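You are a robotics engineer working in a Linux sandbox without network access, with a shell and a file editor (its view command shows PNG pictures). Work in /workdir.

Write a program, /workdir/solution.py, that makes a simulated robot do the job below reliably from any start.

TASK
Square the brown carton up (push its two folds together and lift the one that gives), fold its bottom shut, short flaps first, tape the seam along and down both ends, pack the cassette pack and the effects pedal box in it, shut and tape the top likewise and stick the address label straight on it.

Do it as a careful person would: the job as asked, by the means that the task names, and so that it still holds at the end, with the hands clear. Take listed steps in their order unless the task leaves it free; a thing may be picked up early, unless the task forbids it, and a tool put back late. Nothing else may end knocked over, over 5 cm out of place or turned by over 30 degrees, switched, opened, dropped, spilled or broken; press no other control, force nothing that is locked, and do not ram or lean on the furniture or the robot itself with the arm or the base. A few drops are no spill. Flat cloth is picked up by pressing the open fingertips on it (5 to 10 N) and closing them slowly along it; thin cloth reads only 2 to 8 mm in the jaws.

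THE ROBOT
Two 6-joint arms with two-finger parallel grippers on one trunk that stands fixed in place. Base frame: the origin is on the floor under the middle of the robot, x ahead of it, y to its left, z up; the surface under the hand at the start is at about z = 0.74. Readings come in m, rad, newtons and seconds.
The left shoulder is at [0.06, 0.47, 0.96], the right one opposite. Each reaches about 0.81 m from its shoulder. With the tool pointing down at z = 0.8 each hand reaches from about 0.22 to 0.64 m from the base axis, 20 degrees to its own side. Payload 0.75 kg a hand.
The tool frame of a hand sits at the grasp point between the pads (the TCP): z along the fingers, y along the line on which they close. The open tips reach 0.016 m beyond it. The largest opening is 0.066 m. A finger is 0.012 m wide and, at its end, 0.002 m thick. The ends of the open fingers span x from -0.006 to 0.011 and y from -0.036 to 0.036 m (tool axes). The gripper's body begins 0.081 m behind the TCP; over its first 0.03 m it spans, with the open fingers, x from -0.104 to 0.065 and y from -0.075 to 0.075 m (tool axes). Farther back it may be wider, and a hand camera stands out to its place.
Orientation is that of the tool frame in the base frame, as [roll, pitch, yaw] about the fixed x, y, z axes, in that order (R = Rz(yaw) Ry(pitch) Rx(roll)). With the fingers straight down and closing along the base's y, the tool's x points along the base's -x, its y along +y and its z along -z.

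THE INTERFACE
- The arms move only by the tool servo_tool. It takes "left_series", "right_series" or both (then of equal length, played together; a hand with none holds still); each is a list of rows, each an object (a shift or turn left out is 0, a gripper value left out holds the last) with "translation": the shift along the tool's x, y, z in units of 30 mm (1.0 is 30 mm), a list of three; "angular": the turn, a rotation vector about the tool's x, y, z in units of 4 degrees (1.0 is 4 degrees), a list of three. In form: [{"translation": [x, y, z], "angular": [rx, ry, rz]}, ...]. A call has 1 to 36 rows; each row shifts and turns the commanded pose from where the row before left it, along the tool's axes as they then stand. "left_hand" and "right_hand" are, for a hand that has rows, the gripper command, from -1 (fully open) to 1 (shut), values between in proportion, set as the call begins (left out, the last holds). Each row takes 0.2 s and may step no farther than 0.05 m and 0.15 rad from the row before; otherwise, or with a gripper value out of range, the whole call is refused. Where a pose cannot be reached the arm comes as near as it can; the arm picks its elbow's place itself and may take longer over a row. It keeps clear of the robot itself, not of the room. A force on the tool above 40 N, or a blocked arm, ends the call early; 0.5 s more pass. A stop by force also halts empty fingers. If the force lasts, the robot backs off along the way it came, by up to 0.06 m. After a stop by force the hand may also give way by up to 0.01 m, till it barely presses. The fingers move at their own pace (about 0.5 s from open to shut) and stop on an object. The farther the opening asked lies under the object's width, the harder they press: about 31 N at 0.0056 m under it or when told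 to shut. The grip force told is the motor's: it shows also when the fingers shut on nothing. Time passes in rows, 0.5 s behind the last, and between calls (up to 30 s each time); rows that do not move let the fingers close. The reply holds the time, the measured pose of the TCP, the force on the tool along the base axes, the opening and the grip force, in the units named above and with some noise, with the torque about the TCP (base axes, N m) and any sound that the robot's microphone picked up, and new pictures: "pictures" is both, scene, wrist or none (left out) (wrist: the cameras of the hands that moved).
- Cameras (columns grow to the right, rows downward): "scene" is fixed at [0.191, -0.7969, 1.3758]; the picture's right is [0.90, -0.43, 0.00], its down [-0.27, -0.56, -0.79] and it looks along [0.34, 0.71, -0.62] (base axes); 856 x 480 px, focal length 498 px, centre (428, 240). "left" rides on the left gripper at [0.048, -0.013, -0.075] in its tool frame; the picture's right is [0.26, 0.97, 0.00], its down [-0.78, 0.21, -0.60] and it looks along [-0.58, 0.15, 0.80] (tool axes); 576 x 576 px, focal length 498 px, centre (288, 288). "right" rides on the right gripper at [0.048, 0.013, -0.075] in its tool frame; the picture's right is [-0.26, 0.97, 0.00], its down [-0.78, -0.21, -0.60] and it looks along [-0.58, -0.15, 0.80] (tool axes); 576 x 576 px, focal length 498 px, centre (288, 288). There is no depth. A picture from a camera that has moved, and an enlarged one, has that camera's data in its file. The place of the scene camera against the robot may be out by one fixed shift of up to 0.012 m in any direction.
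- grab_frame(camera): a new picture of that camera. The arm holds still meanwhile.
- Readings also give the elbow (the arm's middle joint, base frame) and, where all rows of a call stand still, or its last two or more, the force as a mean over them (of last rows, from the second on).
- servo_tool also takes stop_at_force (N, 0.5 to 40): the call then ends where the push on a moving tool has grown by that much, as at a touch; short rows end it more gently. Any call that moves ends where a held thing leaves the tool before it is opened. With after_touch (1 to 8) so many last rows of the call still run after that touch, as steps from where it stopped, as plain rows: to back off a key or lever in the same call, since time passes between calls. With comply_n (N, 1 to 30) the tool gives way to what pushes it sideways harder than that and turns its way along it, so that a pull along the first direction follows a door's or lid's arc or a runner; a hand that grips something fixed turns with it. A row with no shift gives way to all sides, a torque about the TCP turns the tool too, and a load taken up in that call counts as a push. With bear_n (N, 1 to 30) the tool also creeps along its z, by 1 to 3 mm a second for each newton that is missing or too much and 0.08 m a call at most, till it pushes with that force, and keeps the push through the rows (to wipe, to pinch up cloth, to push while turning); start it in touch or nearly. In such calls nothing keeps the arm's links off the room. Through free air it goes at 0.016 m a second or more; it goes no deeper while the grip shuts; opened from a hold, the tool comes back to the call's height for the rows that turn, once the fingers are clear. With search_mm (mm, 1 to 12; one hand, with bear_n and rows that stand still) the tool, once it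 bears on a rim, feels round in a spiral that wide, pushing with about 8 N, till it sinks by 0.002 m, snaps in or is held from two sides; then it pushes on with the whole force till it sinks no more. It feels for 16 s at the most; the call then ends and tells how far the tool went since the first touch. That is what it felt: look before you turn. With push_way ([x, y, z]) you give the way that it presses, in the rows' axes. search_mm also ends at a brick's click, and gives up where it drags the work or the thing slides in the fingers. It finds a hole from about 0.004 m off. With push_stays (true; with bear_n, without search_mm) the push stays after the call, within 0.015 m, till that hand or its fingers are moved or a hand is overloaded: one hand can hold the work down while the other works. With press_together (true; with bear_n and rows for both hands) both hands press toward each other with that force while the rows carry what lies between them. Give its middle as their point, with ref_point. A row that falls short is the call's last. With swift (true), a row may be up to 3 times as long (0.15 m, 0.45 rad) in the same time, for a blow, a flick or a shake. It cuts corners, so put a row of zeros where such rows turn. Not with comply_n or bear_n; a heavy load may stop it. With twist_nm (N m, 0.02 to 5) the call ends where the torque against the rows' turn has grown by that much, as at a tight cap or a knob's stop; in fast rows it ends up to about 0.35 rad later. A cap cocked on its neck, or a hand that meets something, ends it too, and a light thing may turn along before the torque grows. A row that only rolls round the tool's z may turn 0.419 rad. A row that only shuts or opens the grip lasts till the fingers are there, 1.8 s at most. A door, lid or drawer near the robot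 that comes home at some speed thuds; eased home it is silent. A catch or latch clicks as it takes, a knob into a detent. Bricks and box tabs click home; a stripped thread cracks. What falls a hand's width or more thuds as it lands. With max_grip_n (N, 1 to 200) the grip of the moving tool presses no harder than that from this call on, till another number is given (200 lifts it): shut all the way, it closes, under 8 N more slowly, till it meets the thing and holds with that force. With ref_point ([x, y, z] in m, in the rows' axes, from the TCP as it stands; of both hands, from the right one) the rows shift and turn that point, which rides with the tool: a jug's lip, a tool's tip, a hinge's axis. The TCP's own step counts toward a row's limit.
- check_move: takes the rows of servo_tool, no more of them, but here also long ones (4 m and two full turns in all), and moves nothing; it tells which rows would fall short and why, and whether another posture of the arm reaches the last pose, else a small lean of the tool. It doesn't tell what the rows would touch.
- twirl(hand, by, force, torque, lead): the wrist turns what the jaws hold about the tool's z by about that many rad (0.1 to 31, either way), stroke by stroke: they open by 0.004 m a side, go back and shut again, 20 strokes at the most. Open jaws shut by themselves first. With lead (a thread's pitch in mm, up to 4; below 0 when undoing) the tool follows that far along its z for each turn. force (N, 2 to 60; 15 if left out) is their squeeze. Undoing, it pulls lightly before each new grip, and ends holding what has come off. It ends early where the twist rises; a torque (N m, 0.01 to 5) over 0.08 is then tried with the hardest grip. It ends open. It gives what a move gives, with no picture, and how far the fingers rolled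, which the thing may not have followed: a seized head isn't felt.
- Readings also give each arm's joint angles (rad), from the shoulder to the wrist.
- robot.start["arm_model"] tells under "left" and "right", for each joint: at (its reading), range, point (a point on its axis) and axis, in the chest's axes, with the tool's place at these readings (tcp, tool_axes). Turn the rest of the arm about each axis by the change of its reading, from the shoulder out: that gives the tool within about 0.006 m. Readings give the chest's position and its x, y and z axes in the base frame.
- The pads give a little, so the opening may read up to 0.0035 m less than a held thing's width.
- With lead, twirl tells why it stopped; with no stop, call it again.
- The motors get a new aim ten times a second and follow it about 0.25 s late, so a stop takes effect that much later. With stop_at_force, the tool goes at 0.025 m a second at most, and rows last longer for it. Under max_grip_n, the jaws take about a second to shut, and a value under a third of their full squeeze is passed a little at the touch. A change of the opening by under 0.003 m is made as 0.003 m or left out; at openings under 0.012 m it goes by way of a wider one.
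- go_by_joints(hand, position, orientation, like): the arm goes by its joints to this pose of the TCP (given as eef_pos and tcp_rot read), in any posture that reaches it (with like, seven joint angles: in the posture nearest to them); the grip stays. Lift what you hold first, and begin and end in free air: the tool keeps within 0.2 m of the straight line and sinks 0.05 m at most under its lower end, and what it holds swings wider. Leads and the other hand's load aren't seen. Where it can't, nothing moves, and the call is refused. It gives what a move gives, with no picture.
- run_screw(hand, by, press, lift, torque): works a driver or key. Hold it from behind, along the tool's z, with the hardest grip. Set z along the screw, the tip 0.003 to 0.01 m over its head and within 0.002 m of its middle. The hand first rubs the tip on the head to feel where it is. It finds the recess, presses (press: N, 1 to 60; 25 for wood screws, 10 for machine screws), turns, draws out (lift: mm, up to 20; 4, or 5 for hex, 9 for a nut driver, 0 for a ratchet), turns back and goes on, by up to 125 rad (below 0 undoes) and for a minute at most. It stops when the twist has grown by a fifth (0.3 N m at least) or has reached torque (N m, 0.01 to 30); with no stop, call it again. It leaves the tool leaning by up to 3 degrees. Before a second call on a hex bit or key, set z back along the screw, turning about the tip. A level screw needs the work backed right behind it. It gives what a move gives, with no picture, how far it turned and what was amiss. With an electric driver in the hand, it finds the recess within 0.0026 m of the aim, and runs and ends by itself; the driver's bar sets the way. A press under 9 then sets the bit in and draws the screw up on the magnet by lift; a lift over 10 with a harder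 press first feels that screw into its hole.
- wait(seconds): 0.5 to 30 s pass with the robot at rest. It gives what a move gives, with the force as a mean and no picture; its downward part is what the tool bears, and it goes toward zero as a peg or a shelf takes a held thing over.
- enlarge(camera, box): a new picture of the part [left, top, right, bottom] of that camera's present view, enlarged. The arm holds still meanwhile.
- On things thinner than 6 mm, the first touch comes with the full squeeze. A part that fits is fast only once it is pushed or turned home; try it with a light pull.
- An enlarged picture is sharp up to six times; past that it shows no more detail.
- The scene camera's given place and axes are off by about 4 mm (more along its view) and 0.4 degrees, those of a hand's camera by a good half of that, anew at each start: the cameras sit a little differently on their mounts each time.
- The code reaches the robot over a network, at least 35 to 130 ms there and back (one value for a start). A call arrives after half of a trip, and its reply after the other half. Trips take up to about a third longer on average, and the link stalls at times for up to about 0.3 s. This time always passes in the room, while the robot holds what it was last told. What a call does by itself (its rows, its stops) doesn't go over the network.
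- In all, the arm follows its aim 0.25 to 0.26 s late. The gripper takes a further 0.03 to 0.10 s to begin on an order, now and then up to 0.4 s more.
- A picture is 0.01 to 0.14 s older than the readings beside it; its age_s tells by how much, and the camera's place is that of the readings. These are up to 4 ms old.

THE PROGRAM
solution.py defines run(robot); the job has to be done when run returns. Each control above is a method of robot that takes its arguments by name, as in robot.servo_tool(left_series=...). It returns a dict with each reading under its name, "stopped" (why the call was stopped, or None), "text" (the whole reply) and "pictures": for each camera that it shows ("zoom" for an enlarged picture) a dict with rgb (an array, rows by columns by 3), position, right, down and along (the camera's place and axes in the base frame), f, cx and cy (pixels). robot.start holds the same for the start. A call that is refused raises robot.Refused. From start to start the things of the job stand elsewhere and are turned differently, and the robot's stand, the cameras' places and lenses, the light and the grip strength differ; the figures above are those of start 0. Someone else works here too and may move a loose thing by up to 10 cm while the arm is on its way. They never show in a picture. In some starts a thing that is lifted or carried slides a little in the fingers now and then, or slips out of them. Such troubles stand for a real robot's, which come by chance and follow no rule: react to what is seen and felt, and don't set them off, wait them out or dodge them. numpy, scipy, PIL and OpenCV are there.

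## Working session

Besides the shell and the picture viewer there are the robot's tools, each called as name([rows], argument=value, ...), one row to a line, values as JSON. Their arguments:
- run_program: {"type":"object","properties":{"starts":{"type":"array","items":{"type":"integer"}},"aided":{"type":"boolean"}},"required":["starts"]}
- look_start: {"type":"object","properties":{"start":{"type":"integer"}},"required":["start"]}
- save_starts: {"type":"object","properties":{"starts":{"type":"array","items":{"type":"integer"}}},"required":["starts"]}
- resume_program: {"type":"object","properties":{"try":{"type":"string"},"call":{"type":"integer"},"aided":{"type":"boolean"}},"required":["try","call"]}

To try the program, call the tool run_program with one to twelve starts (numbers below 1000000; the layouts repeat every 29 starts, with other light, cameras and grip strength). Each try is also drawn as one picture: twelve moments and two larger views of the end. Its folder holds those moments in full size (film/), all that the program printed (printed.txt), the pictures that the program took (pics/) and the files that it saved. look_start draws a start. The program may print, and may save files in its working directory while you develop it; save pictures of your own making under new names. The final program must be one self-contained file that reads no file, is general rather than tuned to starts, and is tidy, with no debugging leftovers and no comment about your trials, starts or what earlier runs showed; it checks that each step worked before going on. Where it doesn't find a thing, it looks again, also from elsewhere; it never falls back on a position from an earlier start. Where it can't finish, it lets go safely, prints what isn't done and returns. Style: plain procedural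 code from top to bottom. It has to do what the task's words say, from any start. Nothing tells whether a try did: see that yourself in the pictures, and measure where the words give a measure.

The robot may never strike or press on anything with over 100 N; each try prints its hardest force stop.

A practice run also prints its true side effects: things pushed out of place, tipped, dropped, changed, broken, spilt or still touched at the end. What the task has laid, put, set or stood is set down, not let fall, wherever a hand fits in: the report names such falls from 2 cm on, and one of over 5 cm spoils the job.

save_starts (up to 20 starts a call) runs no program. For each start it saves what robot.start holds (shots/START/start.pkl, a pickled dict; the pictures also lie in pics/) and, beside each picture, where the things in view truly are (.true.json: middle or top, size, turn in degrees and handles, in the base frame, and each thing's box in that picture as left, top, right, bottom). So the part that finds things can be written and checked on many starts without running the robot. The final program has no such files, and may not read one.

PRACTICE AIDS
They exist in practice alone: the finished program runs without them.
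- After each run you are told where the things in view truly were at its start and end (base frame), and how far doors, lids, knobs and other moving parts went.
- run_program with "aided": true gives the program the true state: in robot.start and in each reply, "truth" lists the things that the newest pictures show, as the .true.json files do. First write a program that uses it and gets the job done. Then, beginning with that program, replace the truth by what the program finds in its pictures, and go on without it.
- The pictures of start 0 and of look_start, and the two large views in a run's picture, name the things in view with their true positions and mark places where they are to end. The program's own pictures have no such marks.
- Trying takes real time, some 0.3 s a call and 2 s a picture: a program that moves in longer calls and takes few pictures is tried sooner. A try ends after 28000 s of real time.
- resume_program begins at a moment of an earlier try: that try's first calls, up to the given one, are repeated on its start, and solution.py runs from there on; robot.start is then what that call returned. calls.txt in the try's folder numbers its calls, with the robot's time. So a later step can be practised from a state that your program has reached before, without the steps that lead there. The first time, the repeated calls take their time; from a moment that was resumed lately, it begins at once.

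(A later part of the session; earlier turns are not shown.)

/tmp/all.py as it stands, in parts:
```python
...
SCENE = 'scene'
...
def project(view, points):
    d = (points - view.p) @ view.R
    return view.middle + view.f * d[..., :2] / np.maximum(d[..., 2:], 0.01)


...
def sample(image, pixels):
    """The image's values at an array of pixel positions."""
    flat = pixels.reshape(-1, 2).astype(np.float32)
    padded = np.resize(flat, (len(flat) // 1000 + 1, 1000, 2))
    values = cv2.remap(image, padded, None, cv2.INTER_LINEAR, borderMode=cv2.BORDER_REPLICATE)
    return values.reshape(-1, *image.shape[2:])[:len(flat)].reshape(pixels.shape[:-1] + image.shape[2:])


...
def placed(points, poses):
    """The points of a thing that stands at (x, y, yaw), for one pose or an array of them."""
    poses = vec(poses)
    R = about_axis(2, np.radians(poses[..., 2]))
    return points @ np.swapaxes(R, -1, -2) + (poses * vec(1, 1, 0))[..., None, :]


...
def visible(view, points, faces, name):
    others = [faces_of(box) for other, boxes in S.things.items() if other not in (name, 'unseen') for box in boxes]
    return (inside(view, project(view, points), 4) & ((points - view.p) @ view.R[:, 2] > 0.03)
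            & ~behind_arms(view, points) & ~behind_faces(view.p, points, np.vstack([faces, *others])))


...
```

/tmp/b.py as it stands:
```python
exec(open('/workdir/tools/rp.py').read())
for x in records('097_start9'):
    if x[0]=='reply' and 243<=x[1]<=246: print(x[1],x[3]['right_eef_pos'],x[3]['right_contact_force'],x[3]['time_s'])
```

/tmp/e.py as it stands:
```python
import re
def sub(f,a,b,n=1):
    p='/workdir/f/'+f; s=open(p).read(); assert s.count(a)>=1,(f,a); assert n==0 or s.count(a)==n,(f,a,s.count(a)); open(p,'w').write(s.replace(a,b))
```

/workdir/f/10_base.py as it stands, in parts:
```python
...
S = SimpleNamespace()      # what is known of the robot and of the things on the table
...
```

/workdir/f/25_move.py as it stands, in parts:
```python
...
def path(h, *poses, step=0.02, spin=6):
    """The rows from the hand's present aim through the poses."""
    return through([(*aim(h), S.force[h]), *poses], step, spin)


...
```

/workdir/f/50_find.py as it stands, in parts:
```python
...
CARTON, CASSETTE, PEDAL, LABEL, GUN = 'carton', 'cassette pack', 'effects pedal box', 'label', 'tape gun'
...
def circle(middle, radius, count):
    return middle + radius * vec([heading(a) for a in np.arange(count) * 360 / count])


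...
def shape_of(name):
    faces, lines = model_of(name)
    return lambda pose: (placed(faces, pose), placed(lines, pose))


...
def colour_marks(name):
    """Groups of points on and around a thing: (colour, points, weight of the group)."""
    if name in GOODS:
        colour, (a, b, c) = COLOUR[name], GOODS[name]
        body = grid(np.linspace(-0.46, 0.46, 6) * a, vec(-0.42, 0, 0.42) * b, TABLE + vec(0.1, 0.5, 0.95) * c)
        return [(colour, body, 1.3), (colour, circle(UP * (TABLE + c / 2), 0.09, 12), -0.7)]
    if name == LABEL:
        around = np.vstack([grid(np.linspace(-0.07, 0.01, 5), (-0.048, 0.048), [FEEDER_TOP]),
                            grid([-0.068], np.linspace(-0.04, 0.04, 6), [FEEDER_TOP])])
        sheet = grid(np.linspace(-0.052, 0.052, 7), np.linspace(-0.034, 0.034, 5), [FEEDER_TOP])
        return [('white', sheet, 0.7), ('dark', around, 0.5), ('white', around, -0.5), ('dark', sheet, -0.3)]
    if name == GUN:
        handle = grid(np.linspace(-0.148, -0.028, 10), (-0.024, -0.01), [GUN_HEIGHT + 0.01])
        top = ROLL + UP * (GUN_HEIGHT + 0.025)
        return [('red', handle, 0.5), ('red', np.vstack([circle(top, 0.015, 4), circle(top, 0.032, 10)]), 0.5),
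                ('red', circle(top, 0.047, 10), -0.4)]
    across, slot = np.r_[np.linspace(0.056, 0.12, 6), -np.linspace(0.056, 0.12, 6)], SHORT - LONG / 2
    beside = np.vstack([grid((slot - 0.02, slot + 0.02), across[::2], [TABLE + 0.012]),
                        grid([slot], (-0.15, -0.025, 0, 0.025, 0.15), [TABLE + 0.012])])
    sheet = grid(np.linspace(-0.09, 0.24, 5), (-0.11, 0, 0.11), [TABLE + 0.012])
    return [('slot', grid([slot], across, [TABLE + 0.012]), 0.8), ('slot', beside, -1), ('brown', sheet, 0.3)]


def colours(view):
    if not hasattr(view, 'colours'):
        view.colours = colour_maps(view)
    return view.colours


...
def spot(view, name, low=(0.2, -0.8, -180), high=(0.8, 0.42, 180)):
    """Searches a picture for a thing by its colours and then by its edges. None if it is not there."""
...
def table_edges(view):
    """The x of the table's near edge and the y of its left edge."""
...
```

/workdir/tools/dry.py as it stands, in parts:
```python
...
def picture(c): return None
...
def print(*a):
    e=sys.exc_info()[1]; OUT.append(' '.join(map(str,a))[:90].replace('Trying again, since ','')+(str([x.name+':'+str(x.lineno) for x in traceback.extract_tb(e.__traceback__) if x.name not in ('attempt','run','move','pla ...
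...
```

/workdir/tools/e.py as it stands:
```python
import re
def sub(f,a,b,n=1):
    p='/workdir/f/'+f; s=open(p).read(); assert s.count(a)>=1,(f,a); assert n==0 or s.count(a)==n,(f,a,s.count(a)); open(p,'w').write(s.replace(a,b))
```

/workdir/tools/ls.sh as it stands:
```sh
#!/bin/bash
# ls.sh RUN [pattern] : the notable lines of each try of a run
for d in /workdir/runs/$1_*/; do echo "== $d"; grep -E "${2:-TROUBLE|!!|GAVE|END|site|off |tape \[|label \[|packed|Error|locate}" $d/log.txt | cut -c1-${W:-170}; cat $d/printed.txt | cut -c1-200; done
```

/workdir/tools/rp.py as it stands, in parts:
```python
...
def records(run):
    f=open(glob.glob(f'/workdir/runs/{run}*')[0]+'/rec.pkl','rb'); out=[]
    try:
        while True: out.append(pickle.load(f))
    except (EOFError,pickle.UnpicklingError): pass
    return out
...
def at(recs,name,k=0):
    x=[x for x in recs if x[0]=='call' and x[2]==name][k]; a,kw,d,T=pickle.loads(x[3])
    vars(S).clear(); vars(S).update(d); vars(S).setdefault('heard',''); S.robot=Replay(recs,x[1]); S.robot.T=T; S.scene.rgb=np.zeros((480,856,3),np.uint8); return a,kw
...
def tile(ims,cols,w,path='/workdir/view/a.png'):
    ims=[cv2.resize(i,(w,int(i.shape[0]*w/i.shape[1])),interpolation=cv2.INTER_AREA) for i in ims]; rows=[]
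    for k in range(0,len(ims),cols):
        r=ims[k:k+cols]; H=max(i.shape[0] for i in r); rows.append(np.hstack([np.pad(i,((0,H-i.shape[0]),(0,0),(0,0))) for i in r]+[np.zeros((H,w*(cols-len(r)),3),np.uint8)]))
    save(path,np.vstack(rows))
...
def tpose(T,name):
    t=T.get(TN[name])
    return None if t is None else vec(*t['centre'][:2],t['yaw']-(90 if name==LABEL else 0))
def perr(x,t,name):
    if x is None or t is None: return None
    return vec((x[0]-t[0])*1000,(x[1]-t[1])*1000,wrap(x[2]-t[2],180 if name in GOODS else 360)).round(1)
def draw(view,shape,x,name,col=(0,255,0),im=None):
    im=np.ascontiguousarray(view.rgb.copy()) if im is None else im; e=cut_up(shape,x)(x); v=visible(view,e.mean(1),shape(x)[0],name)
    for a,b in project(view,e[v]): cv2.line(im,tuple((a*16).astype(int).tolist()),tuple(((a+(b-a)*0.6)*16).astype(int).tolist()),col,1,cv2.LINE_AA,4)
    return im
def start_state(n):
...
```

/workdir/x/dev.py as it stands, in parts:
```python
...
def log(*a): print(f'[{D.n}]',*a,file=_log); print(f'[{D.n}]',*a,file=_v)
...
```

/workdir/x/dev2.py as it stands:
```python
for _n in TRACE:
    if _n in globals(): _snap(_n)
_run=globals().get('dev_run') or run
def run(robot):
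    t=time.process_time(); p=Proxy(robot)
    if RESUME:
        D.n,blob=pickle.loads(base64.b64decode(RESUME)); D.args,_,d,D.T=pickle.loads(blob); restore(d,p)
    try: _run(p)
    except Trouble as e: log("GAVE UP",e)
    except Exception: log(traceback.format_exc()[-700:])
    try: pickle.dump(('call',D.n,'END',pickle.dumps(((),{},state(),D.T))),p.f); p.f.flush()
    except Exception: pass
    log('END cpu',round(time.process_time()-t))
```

```bash
cd /workdir; ls -d */ ; ls tries 2>/dev/null | tail -12; cat b.py
```

```text
__pycache__/
bak/
exp/
f/
pics/
runs/
shots/
src/
start0/
tools/
view/
x/
#!/usr/bin/env python3
# b.py [-r RUN NAME[:k]] extra files   |   b.py final
import sys,glob,pickle,base64,py_compile
a=sys.argv[1:]; s=''.join(open(f).read() for f in sorted(glob.glob('/workdir/f/*.py')))
def records(run):
    f=open(glob.glob(f'/workdir/runs/{run}*')[0]+'/rec.pkl','rb')
    try:
        while True: yield pickle.load(f)
    except EOFError: pass
if a!=['final']:
    res=''
    if a and a[0]=='-r':
        name,k=(a[2].split(':')+['0'])[:2]; got=[x for x in records(a[1]) if x[0]=='call' and x[2]==name][int(k)]
        res=base64.b64encode(pickle.dumps((got[1],got[3]))).decode(); print('resume at call',len(open(glob.glob(f'/workdir/runs/{a[1]}*')[0]+'/calls.txt').readlines())-sum(x[0]=='reply' and x[1]>got[1] for x in records(a[1])),'(own count',got[1],')'); a=a[3:]
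    s+=open('/workdir/x/dev.py').read()+open('/workdir/x/hooks.py').read()+''.join(open('/workdir/'+f).read() for f in a)+f'RESUME={res!r}\n'+open('/workdir/x/dev2.py').read()
open('/workdir/solution.py','w').write(s.rstrip('\n')+'\n'); py_compile.compile('/workdir/solution.py',doraise=True)
```

```bash
cd /workdir; ls runs | tail -8; ls runs/119*35* | head -20; tools/ls.sh 119_start35 "" | head -60; cat tools/v2.py | head -60
```

```text
115_start29
116_start29
117_start29
118_start29
119_start31
119_start32
119_start35
119_start36
calls.txt
film
film.png
log.txt
pics
printed.txt
rec.pkl
solution.py
verbose.txt
== /workdir/runs/119_start35_*/
exec(open('/workdir/tools/rp.py').read())
ims=[]
for run in ('094_start9','094_start20'):
    r=records(run); at(r,'END'); T=S.robot.T; del S.things['unseen']; n0=[x[1] for x in r if x[0]=='call' and x[2]=='find_leaflet'][1]
    for x in r:
        if x[0]=='reply' and 'left_width' in x[3]: take_readings(x[3])
        if x[0]=='reply' and x[1]>n0 and x[3]['pictures']:
            rep=decode(x[3]); cam,p=list(rep['pictures'].items())[0]; v=corrected(view_of(p,SCENE if cam=='zoom' else cam)); out=[]; im=v.rgb.copy()
            for name in TN:
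                t=tpose(T,name)
                if not inside(v,project(v,at_height(t,0.76)),40): continue
                t0=time.time(); y,sc,su=fit([v],shape_of(name),t+vec(0.006,-0.007,4),(0.008,0.008,5),name); z=spot(v,name,t-vec(0.13,0.13,180),t+vec(0.13,0.13,180))
                out.append(f'{name[:5]} {perr(y,t,name)} {su:.2f}/{S.last[0]:.1f}{"" if z is not None and norm((z-y)[:2])<0.002 else "X"}'); draw(v,shape_of(name),y,name,im=im)
            print(run[-2:],cam,' '.join(out))
            if 'tape' in ' '.join(out) and cam!='scene': ims.append(im)
tile(ims,2,700)grep: /workdir/runs/119_start35_*//log.txt: No such file or directory
cat: '/workdir/runs/119_start35_*//printed.txt': No such file or directory
```

```bash
cd /workdir; cat tools/ls.sh; head -c 3000 runs/119_start35/log.txt; ls runs/119_start35/pics | head -40
```

```text
#!/bin/bash
# ls.sh RUN [pattern] : the notable lines of each try of a run
for d in /workdir/runs/$1_*/; do echo "== $d"; grep -E "${2:-TROUBLE|!!|GAVE|END|site|off |tape \[|label \[|packed|Error|locate}" $d/log.txt | cut -c1-${W:-170}; cat $d/printed.txt | cut -c1-200; done
[0] > calibrate
[123]   off [ 0.9 -0.2  0.1 -0.7  0.4  1.1] [-1.2 -0.3 -0.1  5.1 -2.   0.1]
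[125] > survey
[126]  > locate tape gun
[126]  > locate carton
[126]  > locate label
[126]  > locate effects pedal box
[126]  > locate cassette pack
[126] > choose_site
[126]       site [  0.45  -0.15 130.  ] edges 0.272 0.312 car [6.  5.  1.2] cas [1.1 4.8 0.8] eff [0.8 2.5 1.4] lab [1.5 7.1 0.9] tap [ 80.8  10.7 139. ]
[126] > open_carton
[126]  > square_up
[126]   > lay_out
[126]       place eff None 29 [  0.321   0.193 -92.323]
[126]    > carry effects pedal box
[131]       see effects  [ 0.304  0.144 92.21 ] err [1.7 3.3 1.2] q0.49
[149]       see effects  [  0.32    0.192 -92.228] err [1.1 3.3 0.8] q0.49
[156]       see carton [  0.447  -0.151 -89.083] err [6.8 4.2 0.9] q0.29
[161]       see carton [   0.467   -0.129 -110.813] err [6.5 4.8 1.2] q0.31
[163]   > pin_lower_flap
[168]       see carton [   0.466   -0.129 -110.916] err [5.5 5.2 1.1] q0.30
[171]       feel left [0.  0.  0.7] lag [ 0.5 -0.7 -0.1]
[175]   > lift_fold
[180]       see carton [   0.472   -0.131 -111.955] err [6.  5.3 1. ] q0.29
[183]       feel right [0.  0.  1.3] lag [-0.2  0.7 -0.1]
[191]       angle 55.2 over 120 q0.28 err [8. 8.] 0 z0.742 tilt0 lw55 
[195]       angle 73.5 over 120 q0.33 err [ 8. 11.] 0 z0.742 tilt0 lw75 
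[199]       angle 92.0 over 130.8 q0.29 err [5. 4.] 0 z0.742 tilt0 lw92 
[206]       carton [ 0.473 -0.131] [-112.   92.] q0.29 err [6. 3.] 0 z0.742 tilt0 lw91 
[206]  > stand_up
[213]       carton [ 0.472 -0.129] [-112.   91.] q0.27 err [5. 5.] 0 z0.742 tilt0 lw91 
[226]       carton [ 0.449 -0.151] [130.  -1.   1.  -1.  -2.  -2.] q0.22 err [2. 6.] 1 z0.866 tilt90 lw90 f0 l0 b0 r0
[226] > shut_and_tape
[226]  > fold_end_a
[226]   > recentre
[226]   > pinch_wall 7
[230]       carton [ 0.452 -0.153] [131.  -1.   0.  -2.  -2.   2.] q0.24 err [5. 4.] 2 z0.866 tilt90 lw90 f0 l0 b0 r0
[245]   !! servo_tool stopped in row 1 (left hand): the held thing left the tool; the comman
[247]   !! servo_tool stopped in row 2 (left hand): the held thing left the tool; the comman
[255]       carton [ 0.449 -0.153] [132.  -1.  -1.  99.  -1.   2.] q0.31 err [5. 5.] 1 z0.867 tilt90 lw89 f0 l0 b0 r100
[255]  > fold_end_b
[260]       carton [ 0.447 -0.155] [132.  -1.   1. 100.   1.   4.] q0.34 err [4. 4.] 1 z0.867 tilt90 lw89 f0 l0 b0 r100
[290]       carton [ 0.443 -0.156] [131.  -2.   0.  96.  45.  88.] q0.31 err [3. 7.] 1 z0.866 tilt90 lw88 f43 l88 b0 r100
[290]  > fold_near_flap
[294]       carton [ 0.443 -0.157] [131.  -2.  -1.  96.  43.  88.] q0.34 err [3. 6.] 1 z0.866 tilt90 lw88 f43 l88 b0 r100
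[307]       carton [ 0.441 -0.157] [131.  -2.  44. 100.  43.  85.] q0.34 err [4. 6.] 1 z0.866 tilt90 lw88 f43 l88 b44 r100
[307]  > tape_seam
[307]   > get_ready_to_tape
[307]    > hold_shut
[313]       carton [ 0.442 -0.157] [131.  -2.  44.  98.  43.  89.] q0.36 err [5. 6.] 1 z0.866 tilt90 lw88 f43 l88 b44 r100
[319]       carton [ 0.441 -0.156] [131.  -1.  85.  97.  94.  89.] q0.000_left.json
000_left.png
000_right.json
000_right.png
000_scene.json
000_scene.png
007_scene.json
007_scene.png
008_zoom.json
008_zoom.png
012_left.json
012_left.png
016_left.json
016_left.png
020_left.json
020_left.png
024_left.json
024_left.png
029_left.json
029_left.png
038_left.json
038_left.png
042_left.json
042_left.png
047_left.json
047_left.png
052_left.json
052_left.png
057_left.json
057_left.png
062_left.json
062_left.png
068_left.json
068_left.png
077_right.json
077_right.png
082_right.json
082_right.png
086_right.json
086_right.png
```

```bash
cd /workdir; cat f/40_cal.py; cat x/dev.py x/hooks.py x/dev2.py
```

```text
# ---------------------------------------------------------------- calibration on the leaflet

LEAFLET_WIDTH, LEAFLET_HEIGHT, LEAFLET_SLOPE = 0.42, 0.3, 60


def leaflet_axes(pose):
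    """The middle of the leaflet's foot and its axes: across, up the sheet and out of it."""
    back = heading(pose[2])
    across, up = np.cross(back, UP), back * cos(LEAFLET_SLOPE) + UP * sin(LEAFLET_SLOPE)
    return at_height(pose, TABLE), np.column_stack([across, up, np.cross(across, up)])


def find_leaflet(view):
    t = tints(view.rgb) - table_tint([view])
    white = (ramp(t[..., 1], -0.12, -0.22) * ramp(t[..., 2], -0.3, 0.1) - ramp(t[..., 1], -0.15, -0.05)).astype('f4')
    R, edge = leaflet_axes(vec(0, 0, 0))[1], LEAFLET_WIDTH / 2
    across, up = np.linspace(-edge + 0.02, edge - 0.02, 12), [0.02, 0.05, 0.08]
    marks = []
    for gap, sign in product((0.005, 0.02), (1, -1)):
        part = np.vstack([grid(across, [sign * gap], [0]), grid([sign * gap - edge, edge - sign * gap], up, [0])])
        marks.append((white, part @ R.T + UP * TABLE, sign / 4))
    pose, score = scan(view, marks, (0.5, -0.5, -35), (1.0, 0.2, 35))
    if score < 0.35:
        raise Trouble('the leaflet was not found')
    return pose


def note_leaflet(pose):
    foot, R = leaflet_axes(pose)
    edge, level = LEAFLET_WIDTH / 2, turn(UP, pose[2])
    S.things['leaflet'] = [block(foot, R, (-edge, 0, -0.03), (edge, LEAFLET_HEIGHT + 0.01, 0.003)),
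                           block(foot, level, (0.13, -edge, 0), (0.2, edge, 0.26))]


def leaflet_views(h, pose, count):
    """Pictures of the leaflet from postures that differ in every joint."""
    foot, R = leaflet_axes(pose)
    options = []
    for _ in range(1500):
        eye = S.rng.uniform((0.25, -0.45, 0.9), (0.58, 0.35, 1.2))
        target = foot + R @ S.rng.uniform((-0.08, 0.07, 0), (0.08, 0.18, 0))
        if 0.2 < norm(target - eye) < 0.55 and unit(eye - target) @ R[:, 2] > 0.55:
            options += [q for q in postures(h, *looking(h, eye, target, S.rng.uniform(0, 360)))
                        if slack(h, q) > 0.15 and abs(q[4]) > 0.15]
    options = vec(options)
    options = options[clearance(h, options) > S.gap]
    scaled = options / options.std(0) * vec(1.5, 1.5, 1.5, 1, 1, 0.7)
    chosen = [0]
    while len(chosen) < count:
        chosen.append(norm(scaled[:, None] - scaled[chosen]).min(1).argmax())
    views, left = [], list(options[chosen])
    while left:
        q = left.pop(np.argmin([norm(q - S.q[h]) for q in left]))
        if route(h, q) is not None:
            travel(h, q)
            pause(0.6)
            views.append(raw_view(h))
    return views


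def leaflet_features(view, pose):
    """Features of the leaflet as seen square on: places on the sheet, rays and descriptors."""
    foot, R = leaflet_axes(pose)
    across, up = np.meshgrid(np.arange(-0.25, 0.25, 0.0007), np.arange(-0.04, 0.34, 0.0007))
    sheet = foot + across[..., None] * R[:, 0] + up[..., None] * R[:, 1]
    pixels = project(view, sheet)
    grey = sample(cv2.cvtColor(view.rgb, cv2.COLOR_RGB2GRAY), pixels)
    grey = cv2.createCLAHE(2.0, (4, 4)).apply(grey)
    keys, descriptors = cv2.SIFT_create(1200).detectAndCompute(grey, inside(view, pixels, 8).astype(np.uint8))
    spots = vec([key.pt for key in keys]).reshape(-1, 2)
    rays = (sample(pixels.astype('f4'), spots) - view.middle) / view.f if keys else spots
    return spots * 0.0007, np.column_stack([rays, np.ones(len(rays))]), descriptors


def matching_rays(a, b):
    if min(len(a[0]), len(b[0])) < 20:
        return None
    pairs = [(m.queryIdx, m.trainIdx) for m, n in cv2.BFMatcher().knnMatch(a[2], b[2], 2)
             if m.distance < 0.75 * n.distance and norm(a[0][m.queryIdx] - b[0][m.trainIdx]) < 0.15]
    if len(pairs) < 15:
        return None
    i, j = np.transpose(pairs)
    good = cv2.findHomography(a[0][i], b[0][j], cv2.RANSAC, 0.0012)[1][:, 0] > 0
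    if good.sum() < max(14, 0.35 * len(pairs)):
        return None
    keep = S.rng.permutation(np.flatnonzero(good))[:40]
    return a[1][i[keep]], b[1][j[keep]]


def solve_calibration(views, pose):
    """Finds the joint offsets and camera errors with which all pictures of the leaflet agree."""
    features = [leaflet_features(view, pose) for view in views]
    links_found = [(i, j, matching_rays(features[i], features[j])) for i, j in combinations(range(len(views)), 2)]
    links_found = [link for link in links_found if link[2] is not None]
    for camera, need in ((LEFT, 8), (RIGHT, 8), (SCENE, 1)):
        if len({k for link in links_found for k in link[:2] if views[k].camera == camera}) < need:
            raise Trouble(f'the {camera} camera saw too little of the leaflet')
    first, second = (np.concatenate([[link[k]] * len(link[2][0]) for link in links_found]) for k in (0, 1))
    rays_first, rays_second = (np.vstack([link[2][k] for link in links_found]) for k in (0, 1))
    foot, axes = leaflet_axes(pose)
    usual = np.r_[[0.04] * 12, ([0.003] * 3 + [0.004] * 3) * 2, [0.01] * 3, [0.007] * 3, 0.1, 0.1, 0.03]

    def unpack(x):
        x = x * usual
        return {LEFT: x[:6], RIGHT: x[6:12]}, {LEFT: x[12:18], RIGHT: x[18:24], SCENE: x[24:30]}, x[30:]

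    def misses(x):
        offset, errors, (a, b, out) = unpack(x)
        p, R = (vec(part) for part in zip(*(true_pose(view, offset, errors) for view in views)))
        normal = axes @ vec(a, b, 1)
        rays = np.einsum('nij,nj->ni', R[first], rays_first)
        points = p[first] + rays * (((foot - p[first]) @ normal + out) / (rays @ normal))[:, None]
        d = np.einsum('nij,ni->nj', R[second], points - p[second])
        return (d[:, :2] / d[:, 2:] - rays_second[:, :2]).ravel() * 500

    x = np.zeros(len(usual))
    for scale in (30, 5, 1.5):
        weights = 0.15 / np.sqrt(1 + (misses(x) / scale) ** 2)
        x = least_squares(lambda y: np.r_[misses(y) * weights, y], x, max_nfev=8).x
    if np.median(np.abs(misses(x))) > 1.5:
        raise Trouble('the pictures of the leaflet do not agree')
    return unpack(x)[:2]


def calibrate():
    for h in HANDS:
        park(h)
    S.scene = raw_view(SCENE)
    pose = find_leaflet(S.scene)
    note_leaflet(pose)
    foot, R = leaflet_axes(pose)
    views = [S.scene, raw_close_up(foot + R[:, 1] * 0.1, 0.17)]
    for attempt in range(2):
        for h in HANDS:
            views += leaflet_views(h, pose, 12)
            park(h)
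        try:
            S.offset, S.camera_error = solve_calibration(views, pose)
            break
        except Trouble:
            if attempt:
                raise
    S.table_tint = {camera: table_tint([view for view in views if view.camera == camera]) for camera in S.camera_error}
    take_readings(S.reply)
    for h in HANDS:
        travel(h, S.rest[h])
    note_leaflet(find_leaflet(corrected(S.scene)))


def park(h):
    """Takes the arm aside, where it hides the least of the table from the scene camera."""
    if h not in S.rest:
        table = grid(np.arange(0.28, 0.8, 0.04), np.arange(-0.64, 0.34, 0.04), [TABLE + 0.04])
        options = [vec(-SIDE[h] * out, back, 1.75, 0, 1.35 - back, 0) for out in (-0.2, 0, 0.3, 0.6, 0.9)
                   for back in (-0.3, -0.1, 0.1)]

        def hides(q):
            centres, radii = arm_balls(h, q[None], WIDE)
            return behind_balls(S.scene.p, table, centres[0], radii + 0.015).sum() + 4 * abs(q[0]) + abs(q[1] + 0.1)
        S.rest[h] = min(options, key=hides)
    if norm(S.q[h] - S.rest[h]) > 0.05:
        travel(h, S.rest[h])


def wake(robot):
    vars(S).clear()
    S.robot, S.rng = robot, np.random.default_rng(0)
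    for name in 'q width goal sent force way trim bend carried load contact rest pose held gripped way_out'.split():
        setattr(S, name, {})
    S.offset = {h: np.zeros(6) for h in HANDS}
    S.camera_error = {camera: np.zeros(6) for camera in (SCENE, LEFT, RIGHT)}
    S.things = {'unseen': [block(np.zeros(3), np.eye(3), (0.2, -0.9, 0), (1.1, 0.45, 0.82))],
                'wall': [block(np.zeros(3), np.eye(3), (0.95, -2, 0), (2, 2, 2))]}
    S.gap, S.over_fold, S.taped, S.heard = 0.04, 120, set(), ''
    take_readings(robot.start)
    S.scene = view_of(robot.start['pictures'][SCENE], SCENE)
    for h in HANDS:
        take_up(h)
        aim_here(h)


# ======== development wrapper
import pickle,base64,traceback,time,sys
np.set_printoptions(precision=3,suppress=True,linewidth=220)
D=SimpleNamespace(n=0,T={},Tn={},last={},depth=0,pics=0)
_log=open('log.txt','w',buffering=1); _v=open('verbose.txt','w',buffering=1)
def log(*a): print(f'[{D.n}]',*a,file=_log); print(f'[{D.n}]',*a,file=_v)
def vlog(*a): print(f'[{D.n}]',*a,file=_v)
def state():
    d={k:v for k,v in vars(S).items() if k not in ('robot',)}
    if 'reply' in d: d['reply']={k:v for k,v in d['reply'].items() if k not in ('pictures','truth','arm_model')}
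    if 'scene' in d: d['scene']=SimpleNamespace(**{**vars(d['scene']),'rgb':None})
    return d
def restore(d,robot):
    vars(S).clear(); vars(S).update(d); S.robot=robot; S.scene.rgb=np.zeros((480,856,3),np.uint8)
    vars(S).setdefault("gripped",{h:0 for h in HANDS}); S.taped=set(vars(S).get("taped",[])); vars(S).setdefault("way_out",{}); vars(S).setdefault("heard","")
class Proxy:
    def __init__(s,robot): s.rb=robot; s.start=robot.start; s.Refused=robot.Refused; s.f=open('rec.pkl','wb'); s.note(robot.start)
    def note(s,r):
        if r.get('truth'):
            D.last={t['name']:t for t in r['truth']}; D.T.update(D.last); D.Tn.update({k:D.n for k in D.last})
    def __getattr__(s,name):
        f=getattr(s.rb,name)
        def g(**k):
            D.n+=1
            try: r=f(**k)
            except s.Refused as e: vlog('  refused',name,e); raise
            s.note(r)
            rr={a:b for a,b in r.items() if a!='pictures'}; rr['pictures']={a:{**b,'rgb':cv2.imencode('.png',b['rgb'],[cv2.IMWRITE_PNG_COMPRESSION,1])[1]} for a,b in (r.get('pictures') or {}).items()}
            pickle.dump(('reply',D.n,name,rr),s.f); s.f.flush()
            ex=[l for l in r['text'].split('\n') if l.startswith('heard') or 'out of reach' in l]
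            if ex or r.get('stopped'): (vlog if (not r.get('stopped') and all(set(x[6:].replace(',',' ').split())<={'rip'} for x in ex)) else log)('  !!',name,(r.get('stopped') or '')[:70],*[x[:130] for x in ex])
            return r
        return g
def _snap(name):
    f=globals()[name]
    def g(*a,**k):
        try: pickle.dump(('call',D.n,name,pickle.dumps((a,k,state(),D.T))),S.robot.f)
        except Exception as e: pickle.dump(('call',D.n,name,pickle.dumps(((),{},state(),D.T))),S.robot.f)
        S.robot.f.flush(); quiet=name in QUIET
        (vlog if quiet else log)(' '*D.depth+'>',name,*[x for x in a if isinstance(x,(str,int,float))]); D.depth+=1
        try: r=f(*a,**k)
        except Trouble as e:
            if not getattr(e,'seen',0): e.seen=1; log(' '*D.depth+'TROUBLE',e,[x.name+':'+str(x.lineno) for x in traceback.extract_tb(e.__traceback__) if x.name!='g'])
            raise
        finally: D.depth-=1
        if name in AFTER: r=AFTER[name](r,*a,**k)
        return r
    globals()[name]=g
_play=play
def play(paths,*a,**k):
    try: return _play(paths,*a,**k)
    finally:
        fr=[x for x in traceback.extract_stack()[:-1] if x.name not in ('move','grip','press','shift','g')][-1]
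        for h in paths: vlog('   ',fr.name,fr.lineno,h[0],where(h)[0],'lag',(lag(h)*1000).round(1),'F',S.force[h].round(0),vec(S.reply[h+'_contact_force']).round(0),'w',round(S.width[h]*1000,1))
QUIET=set(); AFTER={}; TRACE=[]
TN={'carton':'brown carton','cassette pack':'cassette pack','effects pedal box':'effects pedal box','label':'address label','tape gun':'red tape gun'}
def tpose(name):
    t=D.T.get(TN[name]); return None if t is None else vec(*t['centre'][:2],t['yaw']-(90 if name==LABEL else 0))
def tc():
    t=D.last.get('brown carton'); s=f"{t['centre']} yaw {t['yaw']} tilt {t['tilt']}" if t else '-'
    return s+' '+' '.join(''.join(w[0] for w in n.split()[2:4])+'='+str(round(x['now'])) for n,x in sorted(D.last.items()) if 'now' in x)
def snap(c,r=0.22,tag=''): v=close_up(c,r); log('   T',tag,tc()); return v
TRACE='''calibrate solve_calibration survey choose_site lay_out carry pin_lower_flap lift_fold square_up stand_up recentre pinch_wall fold_end_a fold_end_b fold_near_flap hold_shut take_gun get_ready_to_tape run_tape put_gun_back
turn_over bring_near pack take_label stick_label let_go check_table open_carton shut_and_tape pack_goods label_carton tape_seam look_again look_at_carton locate opening_angle see_gun feel pick set_down'''.split()
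QUIET={'look_again','look_at_carton','opening_angle','see_gun','feel','pick','set_down','solve_calibration'}
_fit=fit
def fit(*a,**k): r=_fit(*a,**k); D.q=r[2]; return r
_bfit=best_fit
def best_fit(*a,**k): r=_bfit(*a,**k); D.q=r[2]; return r
def _cal(r,*a): log('  off',np.degrees(r[0][LEFT]).round(1),np.degrees(r[0][RIGHT]).round(1)); return r
def perr(name):
    t=tpose(name); x=S.pose[name]
    return '?' if t is None else vec((x[0]-t[0])*1000,(x[1]-t[1])*1000,wrap(x[2]-t[2],180 if name in GOODS else 360)).round(1)
def _look(r,name,*a): log('      see',name[:8],S.pose[name],'err',perr(name),f'q{D.q:.2f}'); return r
def tcs():
    t=D.last.get('brown carton'); x=S.pose[CARTON]
    if not t: return '-'
    g=lambda k:round(D.last['brown carton '+k]['now']) if 'brown carton '+k in D.last else None
    end='bottom' if len(x)==4 or S.rim==BOTTOM_UP else 'top'
    c=vec(t['centre'][:2]); k=180 if len(x)>4 else 360
    if len(x)>4: y=heading(x[2]-90)[:2]; e=c-x[:2]; e=e-y*np.sign(e@y)*HALF_SHORT if abs(e@y)>0.04 else e
    else: e=c-x[:2]
    return f"err {(-e*1000).round(0)} {wrap(x[2]-t['yaw'],k):.0f} z{t['centre'][2]} tilt{t['tilt']} lw{g('left wall')} "+(' '.join(f"{w[0]}{g(w+' '+end+' flap')}" for w in ('front','left','back','right')) if len(x)>4 else '')
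def _lc(r,*a,**k): x=S.pose[CARTON]; log('      carton',x[:2],x[2:].round(0),f'q{D.q:.2f}',tcs()); return r
def _oa(r,*a): log('      angle',r and round(r,1),'over',round(S.over_fold,1),f'q{D.q:.2f}',tcs()); return r
def _gun(r):
    t=D.last.get('red tape gun'); p,R=where(RIGHT)
    log('      gun psi',np.degrees(np.arctan2(S.gun[1][2,0],abs(S.gun[1][0,0]))).round(1),(S.contact[RIGHT]*1000).round(),f'q{D.q:.2f}','err',t and ((p+R@S.gun[0]-t['centre'])*1000).round()); return r
def _feel(r,h,*a,**k): log('      feel',h,(r*1000).round(1),'lag',(lag(h)*1000).round(1)); return r
def _site(r): log('      site',S.site,'edges',round(S.near_edge,3),round(S.left_edge,3),*[f'{n[:3]} {perr(n)}' for n in TN]); return r
AFTER.update(solve_calibration=_cal,look_again=_look,look_at_carton=_lc,opening_angle=_oa,see_gun=_gun,feel=_feel,choose_site=_site)
def _val(tag):
    def f(r,*a,**k): log('      ',tag,np.round(np.array(r,float),2)); return r
    return f
AFTER.update(tape_shares=_val('tape'),is_packed=_val('packed')); TRACE+=['tape_shares','is_packed']; QUIET|={'tape_shares','is_packed'}
AFTER.update(label_on_carton=lambda r:(log('       label',vec(r)*vec(1000,1000,1)),r)[1]); TRACE+=['label_on_carton']; QUIET|={'label_on_carton'}
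_gu=give_up
def give_up(): log('GAVE',traceback.format_exc()[-900:] if not isinstance(sys.exc_info()[1],Trouble) else ''); _gu()
_np=new_place
def new_place(name,zone,use=None): r=_np(name,zone,use); log('      place',name[:3],use and use.__name__,round(r[0]*1000),r[1]); return r
_ls=label_skew
def label_skew(): r=_ls(); log('      skew',r); return r
for _n in TRACE:
    if _n in globals(): _snap(_n)
_run=globals().get('dev_run') or run
def run(robot):
    t=time.process_time(); p=Proxy(robot)
    if RESUME:
        D.n,blob=pickle.loads(base64.b64decode(RESUME)); D.args,_,d,D.T=pickle.loads(blob); restore(d,p)
    try: _run(p)
    except Trouble as e: log("GAVE UP",e)
    except Exception: log(traceback.format_exc()[-700:])
    try: pickle.dump(('call',D.n,'END',pickle.dumps(((),{},state(),D.T))),p.f); p.f.flush()
    except Exception: pass
    log('END cpu',round(time.process_time()-t))
```

```bash
cd /workdir; cat > /tmp/a.py <<'E'
exec(open('/workdir/tools/rp.py').read())
ims=[]
for run in ('119_start35','119_start31'):
    r=records(run); at(r,'survey'); v=picture(SCENE); T=S.robot.T
    S.near_edge,S.left_edge=table_edges(v)
    z=spot(v,GUN); t=tpose(T,GUN); print(z,t)
    im=draw(v,shape_of(GUN),z,GUN); im=draw(v,shape_of(GUN),t,GUN,(0,0,255),im); ims.append(im)
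tile(ims,1,1000)
E
python3 /tmp/a.py
```

```text
[  0.56   -0.575 149.034] [ 0.479 -0.586 10.   ]
[  0.53   -0.466 -22.45 ] [ 0.529 -0.486 10.   ]
```

View /workdir/view/a.png

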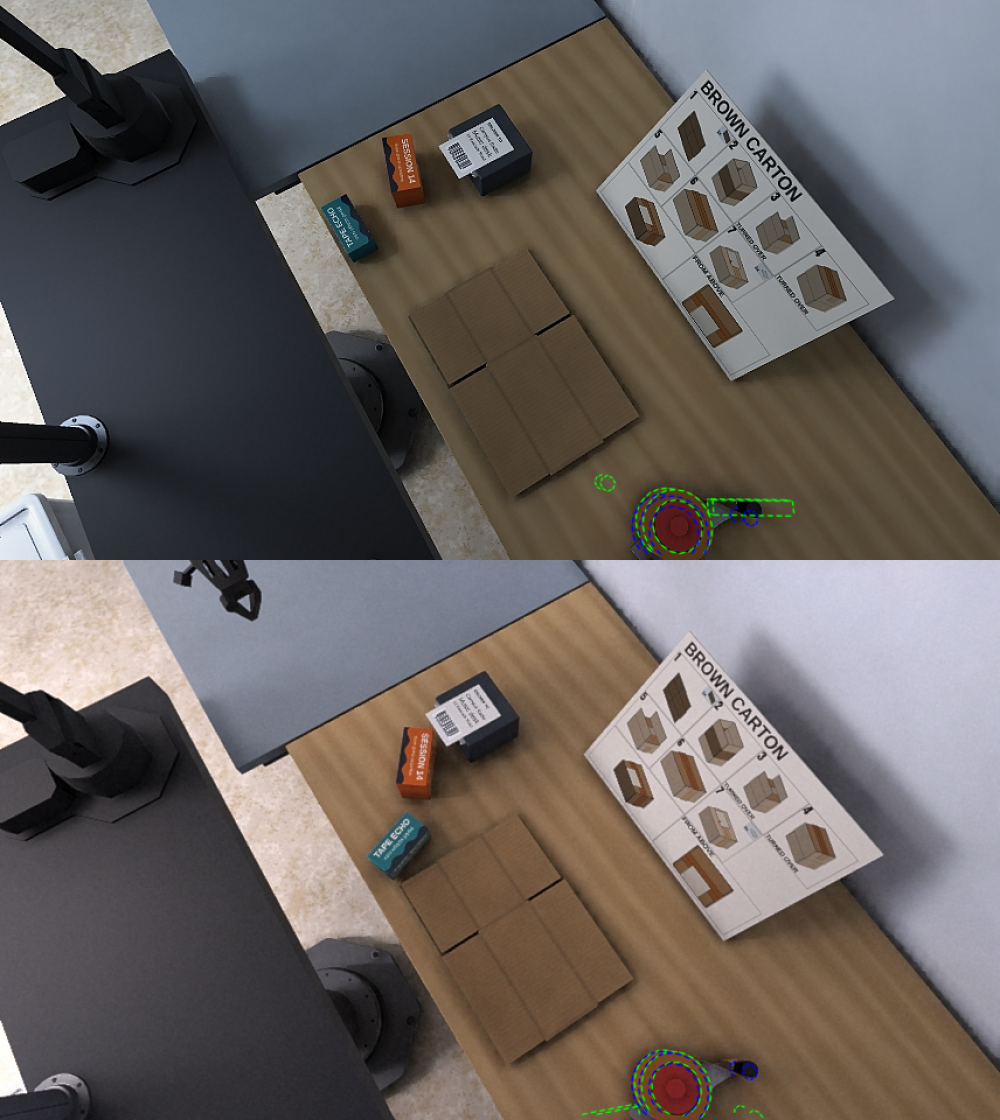

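```bash
cd /workdir; python3 - <<'E'
exec(open('/workdir/tools/e.py').read())
sub('50_find.py',"""        return [('red', handle, 0.5), ('red', np.vstack([circle(top, 0.015, 4), circle(top, 0.032, 10)]), 0.5),
                ('red', circle(top, 0.047, 10), -0.4)]""","""        return [('red', handle, 0.8), ('red', np.vstack([circle(top, 0.015, 4), circle(top, 0.032, 10)]), 0.35),
                ('red', circle(top, 0.047, 10), -0.3)]""")
E
cat > /tmp/a.py <<'E'
exec(open('/workdir/tools/rp.py').read())
def groups(v,pose):
    out=[]
    for c,p,w in colour_marks(GUN):
        s=visible(v,placed(p,pose),np.zeros((0,4,3)),GUN); out.append(f'{s.mean():.1f}:{sample(colours(v)[c],project(v,placed(p[s],pose))).mean() if s.any() else 0:.2f}')
    return out
for n in range(29):
    st,T=start_state(n); v=S.scene; t=tpose(T,GUN); z=spot(v,GUN); print(n,t,perr(z,t,GUN),groups(v,t) if t is not None else '')
E
python3 /tmp/a.py
```

```text
0 None None 
1 [ 0.531 -0.491 15.   ] None ['0.0:0.00', '0.0:0.00', '0.0:0.00']
2 None None 
3 None None 
4 [ 0.528 -0.497 36.   ] [11.1 -5.6  0.1] ['1.0:0.82', '0.6:0.89', '0.6:0.12']
5 [ 0.546 -0.461 34.   ] None ['0.1:1.00', '0.4:0.87', '0.6:0.00']
6 None None 
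7 None None 
8 [ 0.493 -0.558 -7.   ] [-0.1 -1.7  0. ] ['0.7:1.00', '1.0:0.97', '1.0:0.00']
9 [ 0.529 -0.486 10.   ] [3.7 3.1 0.5] ['1.0:0.90', '1.0:0.76', '1.0:0.00']
10 None None 
11 None None 
12 None None 
13 None None 
14 None None 
15 None None 
16 None None 
17 None None 
18 [ 0.559 -0.506  1.   ] None ['0.0:0.00', '0.1:0.00', '0.2:0.84']
19 None None 
20 [ 0.43  -0.551  8.   ] [ 19.4 -22.8   0.3] ['1.0:0.72', '1.0:0.43', '1.0:0.24']
21 None None 
22 None None 
23 None None 
24 None None 
25 None None 
26 None None 
27 [ 0.475 -0.539  9.   ] [-1.4  5.4 -0.2] ['0.7:0.48', '1.0:0.77', '1.0:0.00']
28 None None 
```

```bash
cd /workdir; grep -n "'red', handle" f/50_find.py; cat > /tmp/a.py <<'E'
exec(open('/workdir/tools/rp.py').read())
def groups(v,pose):
    out=[]
    for c,p,w in colour_marks(GUN):
        s=visible(v,placed(p,pose),np.zeros((0,4,3)),GUN); out.append(f'{s.mean():.1f}:{sample(colours(v)[c],project(v,placed(p[s],pose))).mean() if s.any() else 0:.2f}')
    return out
seen=set()
for d in sorted(glob.glob('/workdir/runs/1[01]*'))[::-1]:
    run=os.path.basename(d); n=int(run.split('start')[1])
    if n in seen or not os.path.exists(d+'/rec.pkl') or '> survey' not in open(d+'/log.txt').read(): continue
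    seen.add(n)
    r=records(run); at(r,'END'); 
    at(r,'survey'); v=picture(SCENE); T=S.robot.T; S.near_edge,S.left_edge=table_edges(v)
    t=tpose(T,GUN); z=spot(v,GUN); print(run,t,z is not None and perr(z,t,GUN),groups(v,t) if t is not None else '',flush=True)
E
timeout 550 python3 /tmp/a.py
```

```text
112:        return [('red', handle, 0.8), ('red', np.vstack([circle(top, 0.015, 4), circle(top, 0.032, 10)]), 0.35),
119_start36 [  0.563  -0.561 -12.   ] [-6.5 -1.7  0.9] ['1.0:0.93', '1.0:0.70', '1.0:0.00']
119_start35 [ 0.479 -0.586 10.   ] False ['0.0:0.00', '0.9:0.75', '0.8:0.12']
119_start32 [ 0.525 -0.551 -3.   ] [ 1.  -2.8 -0.3] ['1.0:0.99', '1.0:0.83', '1.0:0.00']
119_start31 [ 0.529 -0.486 10.   ] False ['0.0:0.00', '1.0:0.89', '0.8:0.00']
113_start34 [ 0.546 -0.461 34.   ] [-1.5  6.1  1.3] ['1.0:0.59', '1.0:0.68', '1.0:0.00']
113_start29 [  0.523  -0.584 -10.   ] [ 8.  -1.3  0.7] ['1.0:0.92', '1.0:0.69', '1.0:0.00']
111_start78 [ 0.43  -0.551  8.   ] [-0.6 -0.3  0.1] ['1.0:1.00', '1.0:1.00', '1.0:0.00']
111_start74 [ 0.546 -0.629  6.   ] False ['0.0:0.00', '1.0:0.67', '0.8:0.18']
111_start42 [ 0.379 -0.586 10.   ] [3.2 0.3 0.1] ['1.0:0.97', '1.0:0.92', '1.0:0.00']
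111_start30 [ 0.531 -0.492 15.   ] [3.4 3.3 1.2] ['1.0:0.90', '1.0:0.74', '1.0:0.00']
107_start49 [ 0.43  -0.551  8.   ] [0.1 1.7 0.3] ['1.0:1.00', '1.0:1.00', '1.0:0.00']
107_start45 [ 0.546 -0.629  6.   ] [12.   9.9  1.2] ['0.9:0.47', '1.0:0.64', '1.0:0.16']
106_start20 [ 0.43  -0.551  8.   ] [-1.2 -1.2  0.1] ['1.0:1.00', '1.0:0.96', '1.0:0.00']
106_start16 [ 0.546 -0.629  6.   ] [11.6  6.8  1. ] ['0.7:0.67', '1.0:0.64', '1.0:0.16']
106_start13 [ 0.379 -0.586 10.   ] [ 2.9 -1.   0.7] ['1.0:0.95', '1.0:0.86', '1.0:0.00']
106_start1 [ 0.531 -0.491 15.   ] [3.5 3.5 1.3] ['1.0:0.91', '1.0:0.71', '1.0:0.00']
```

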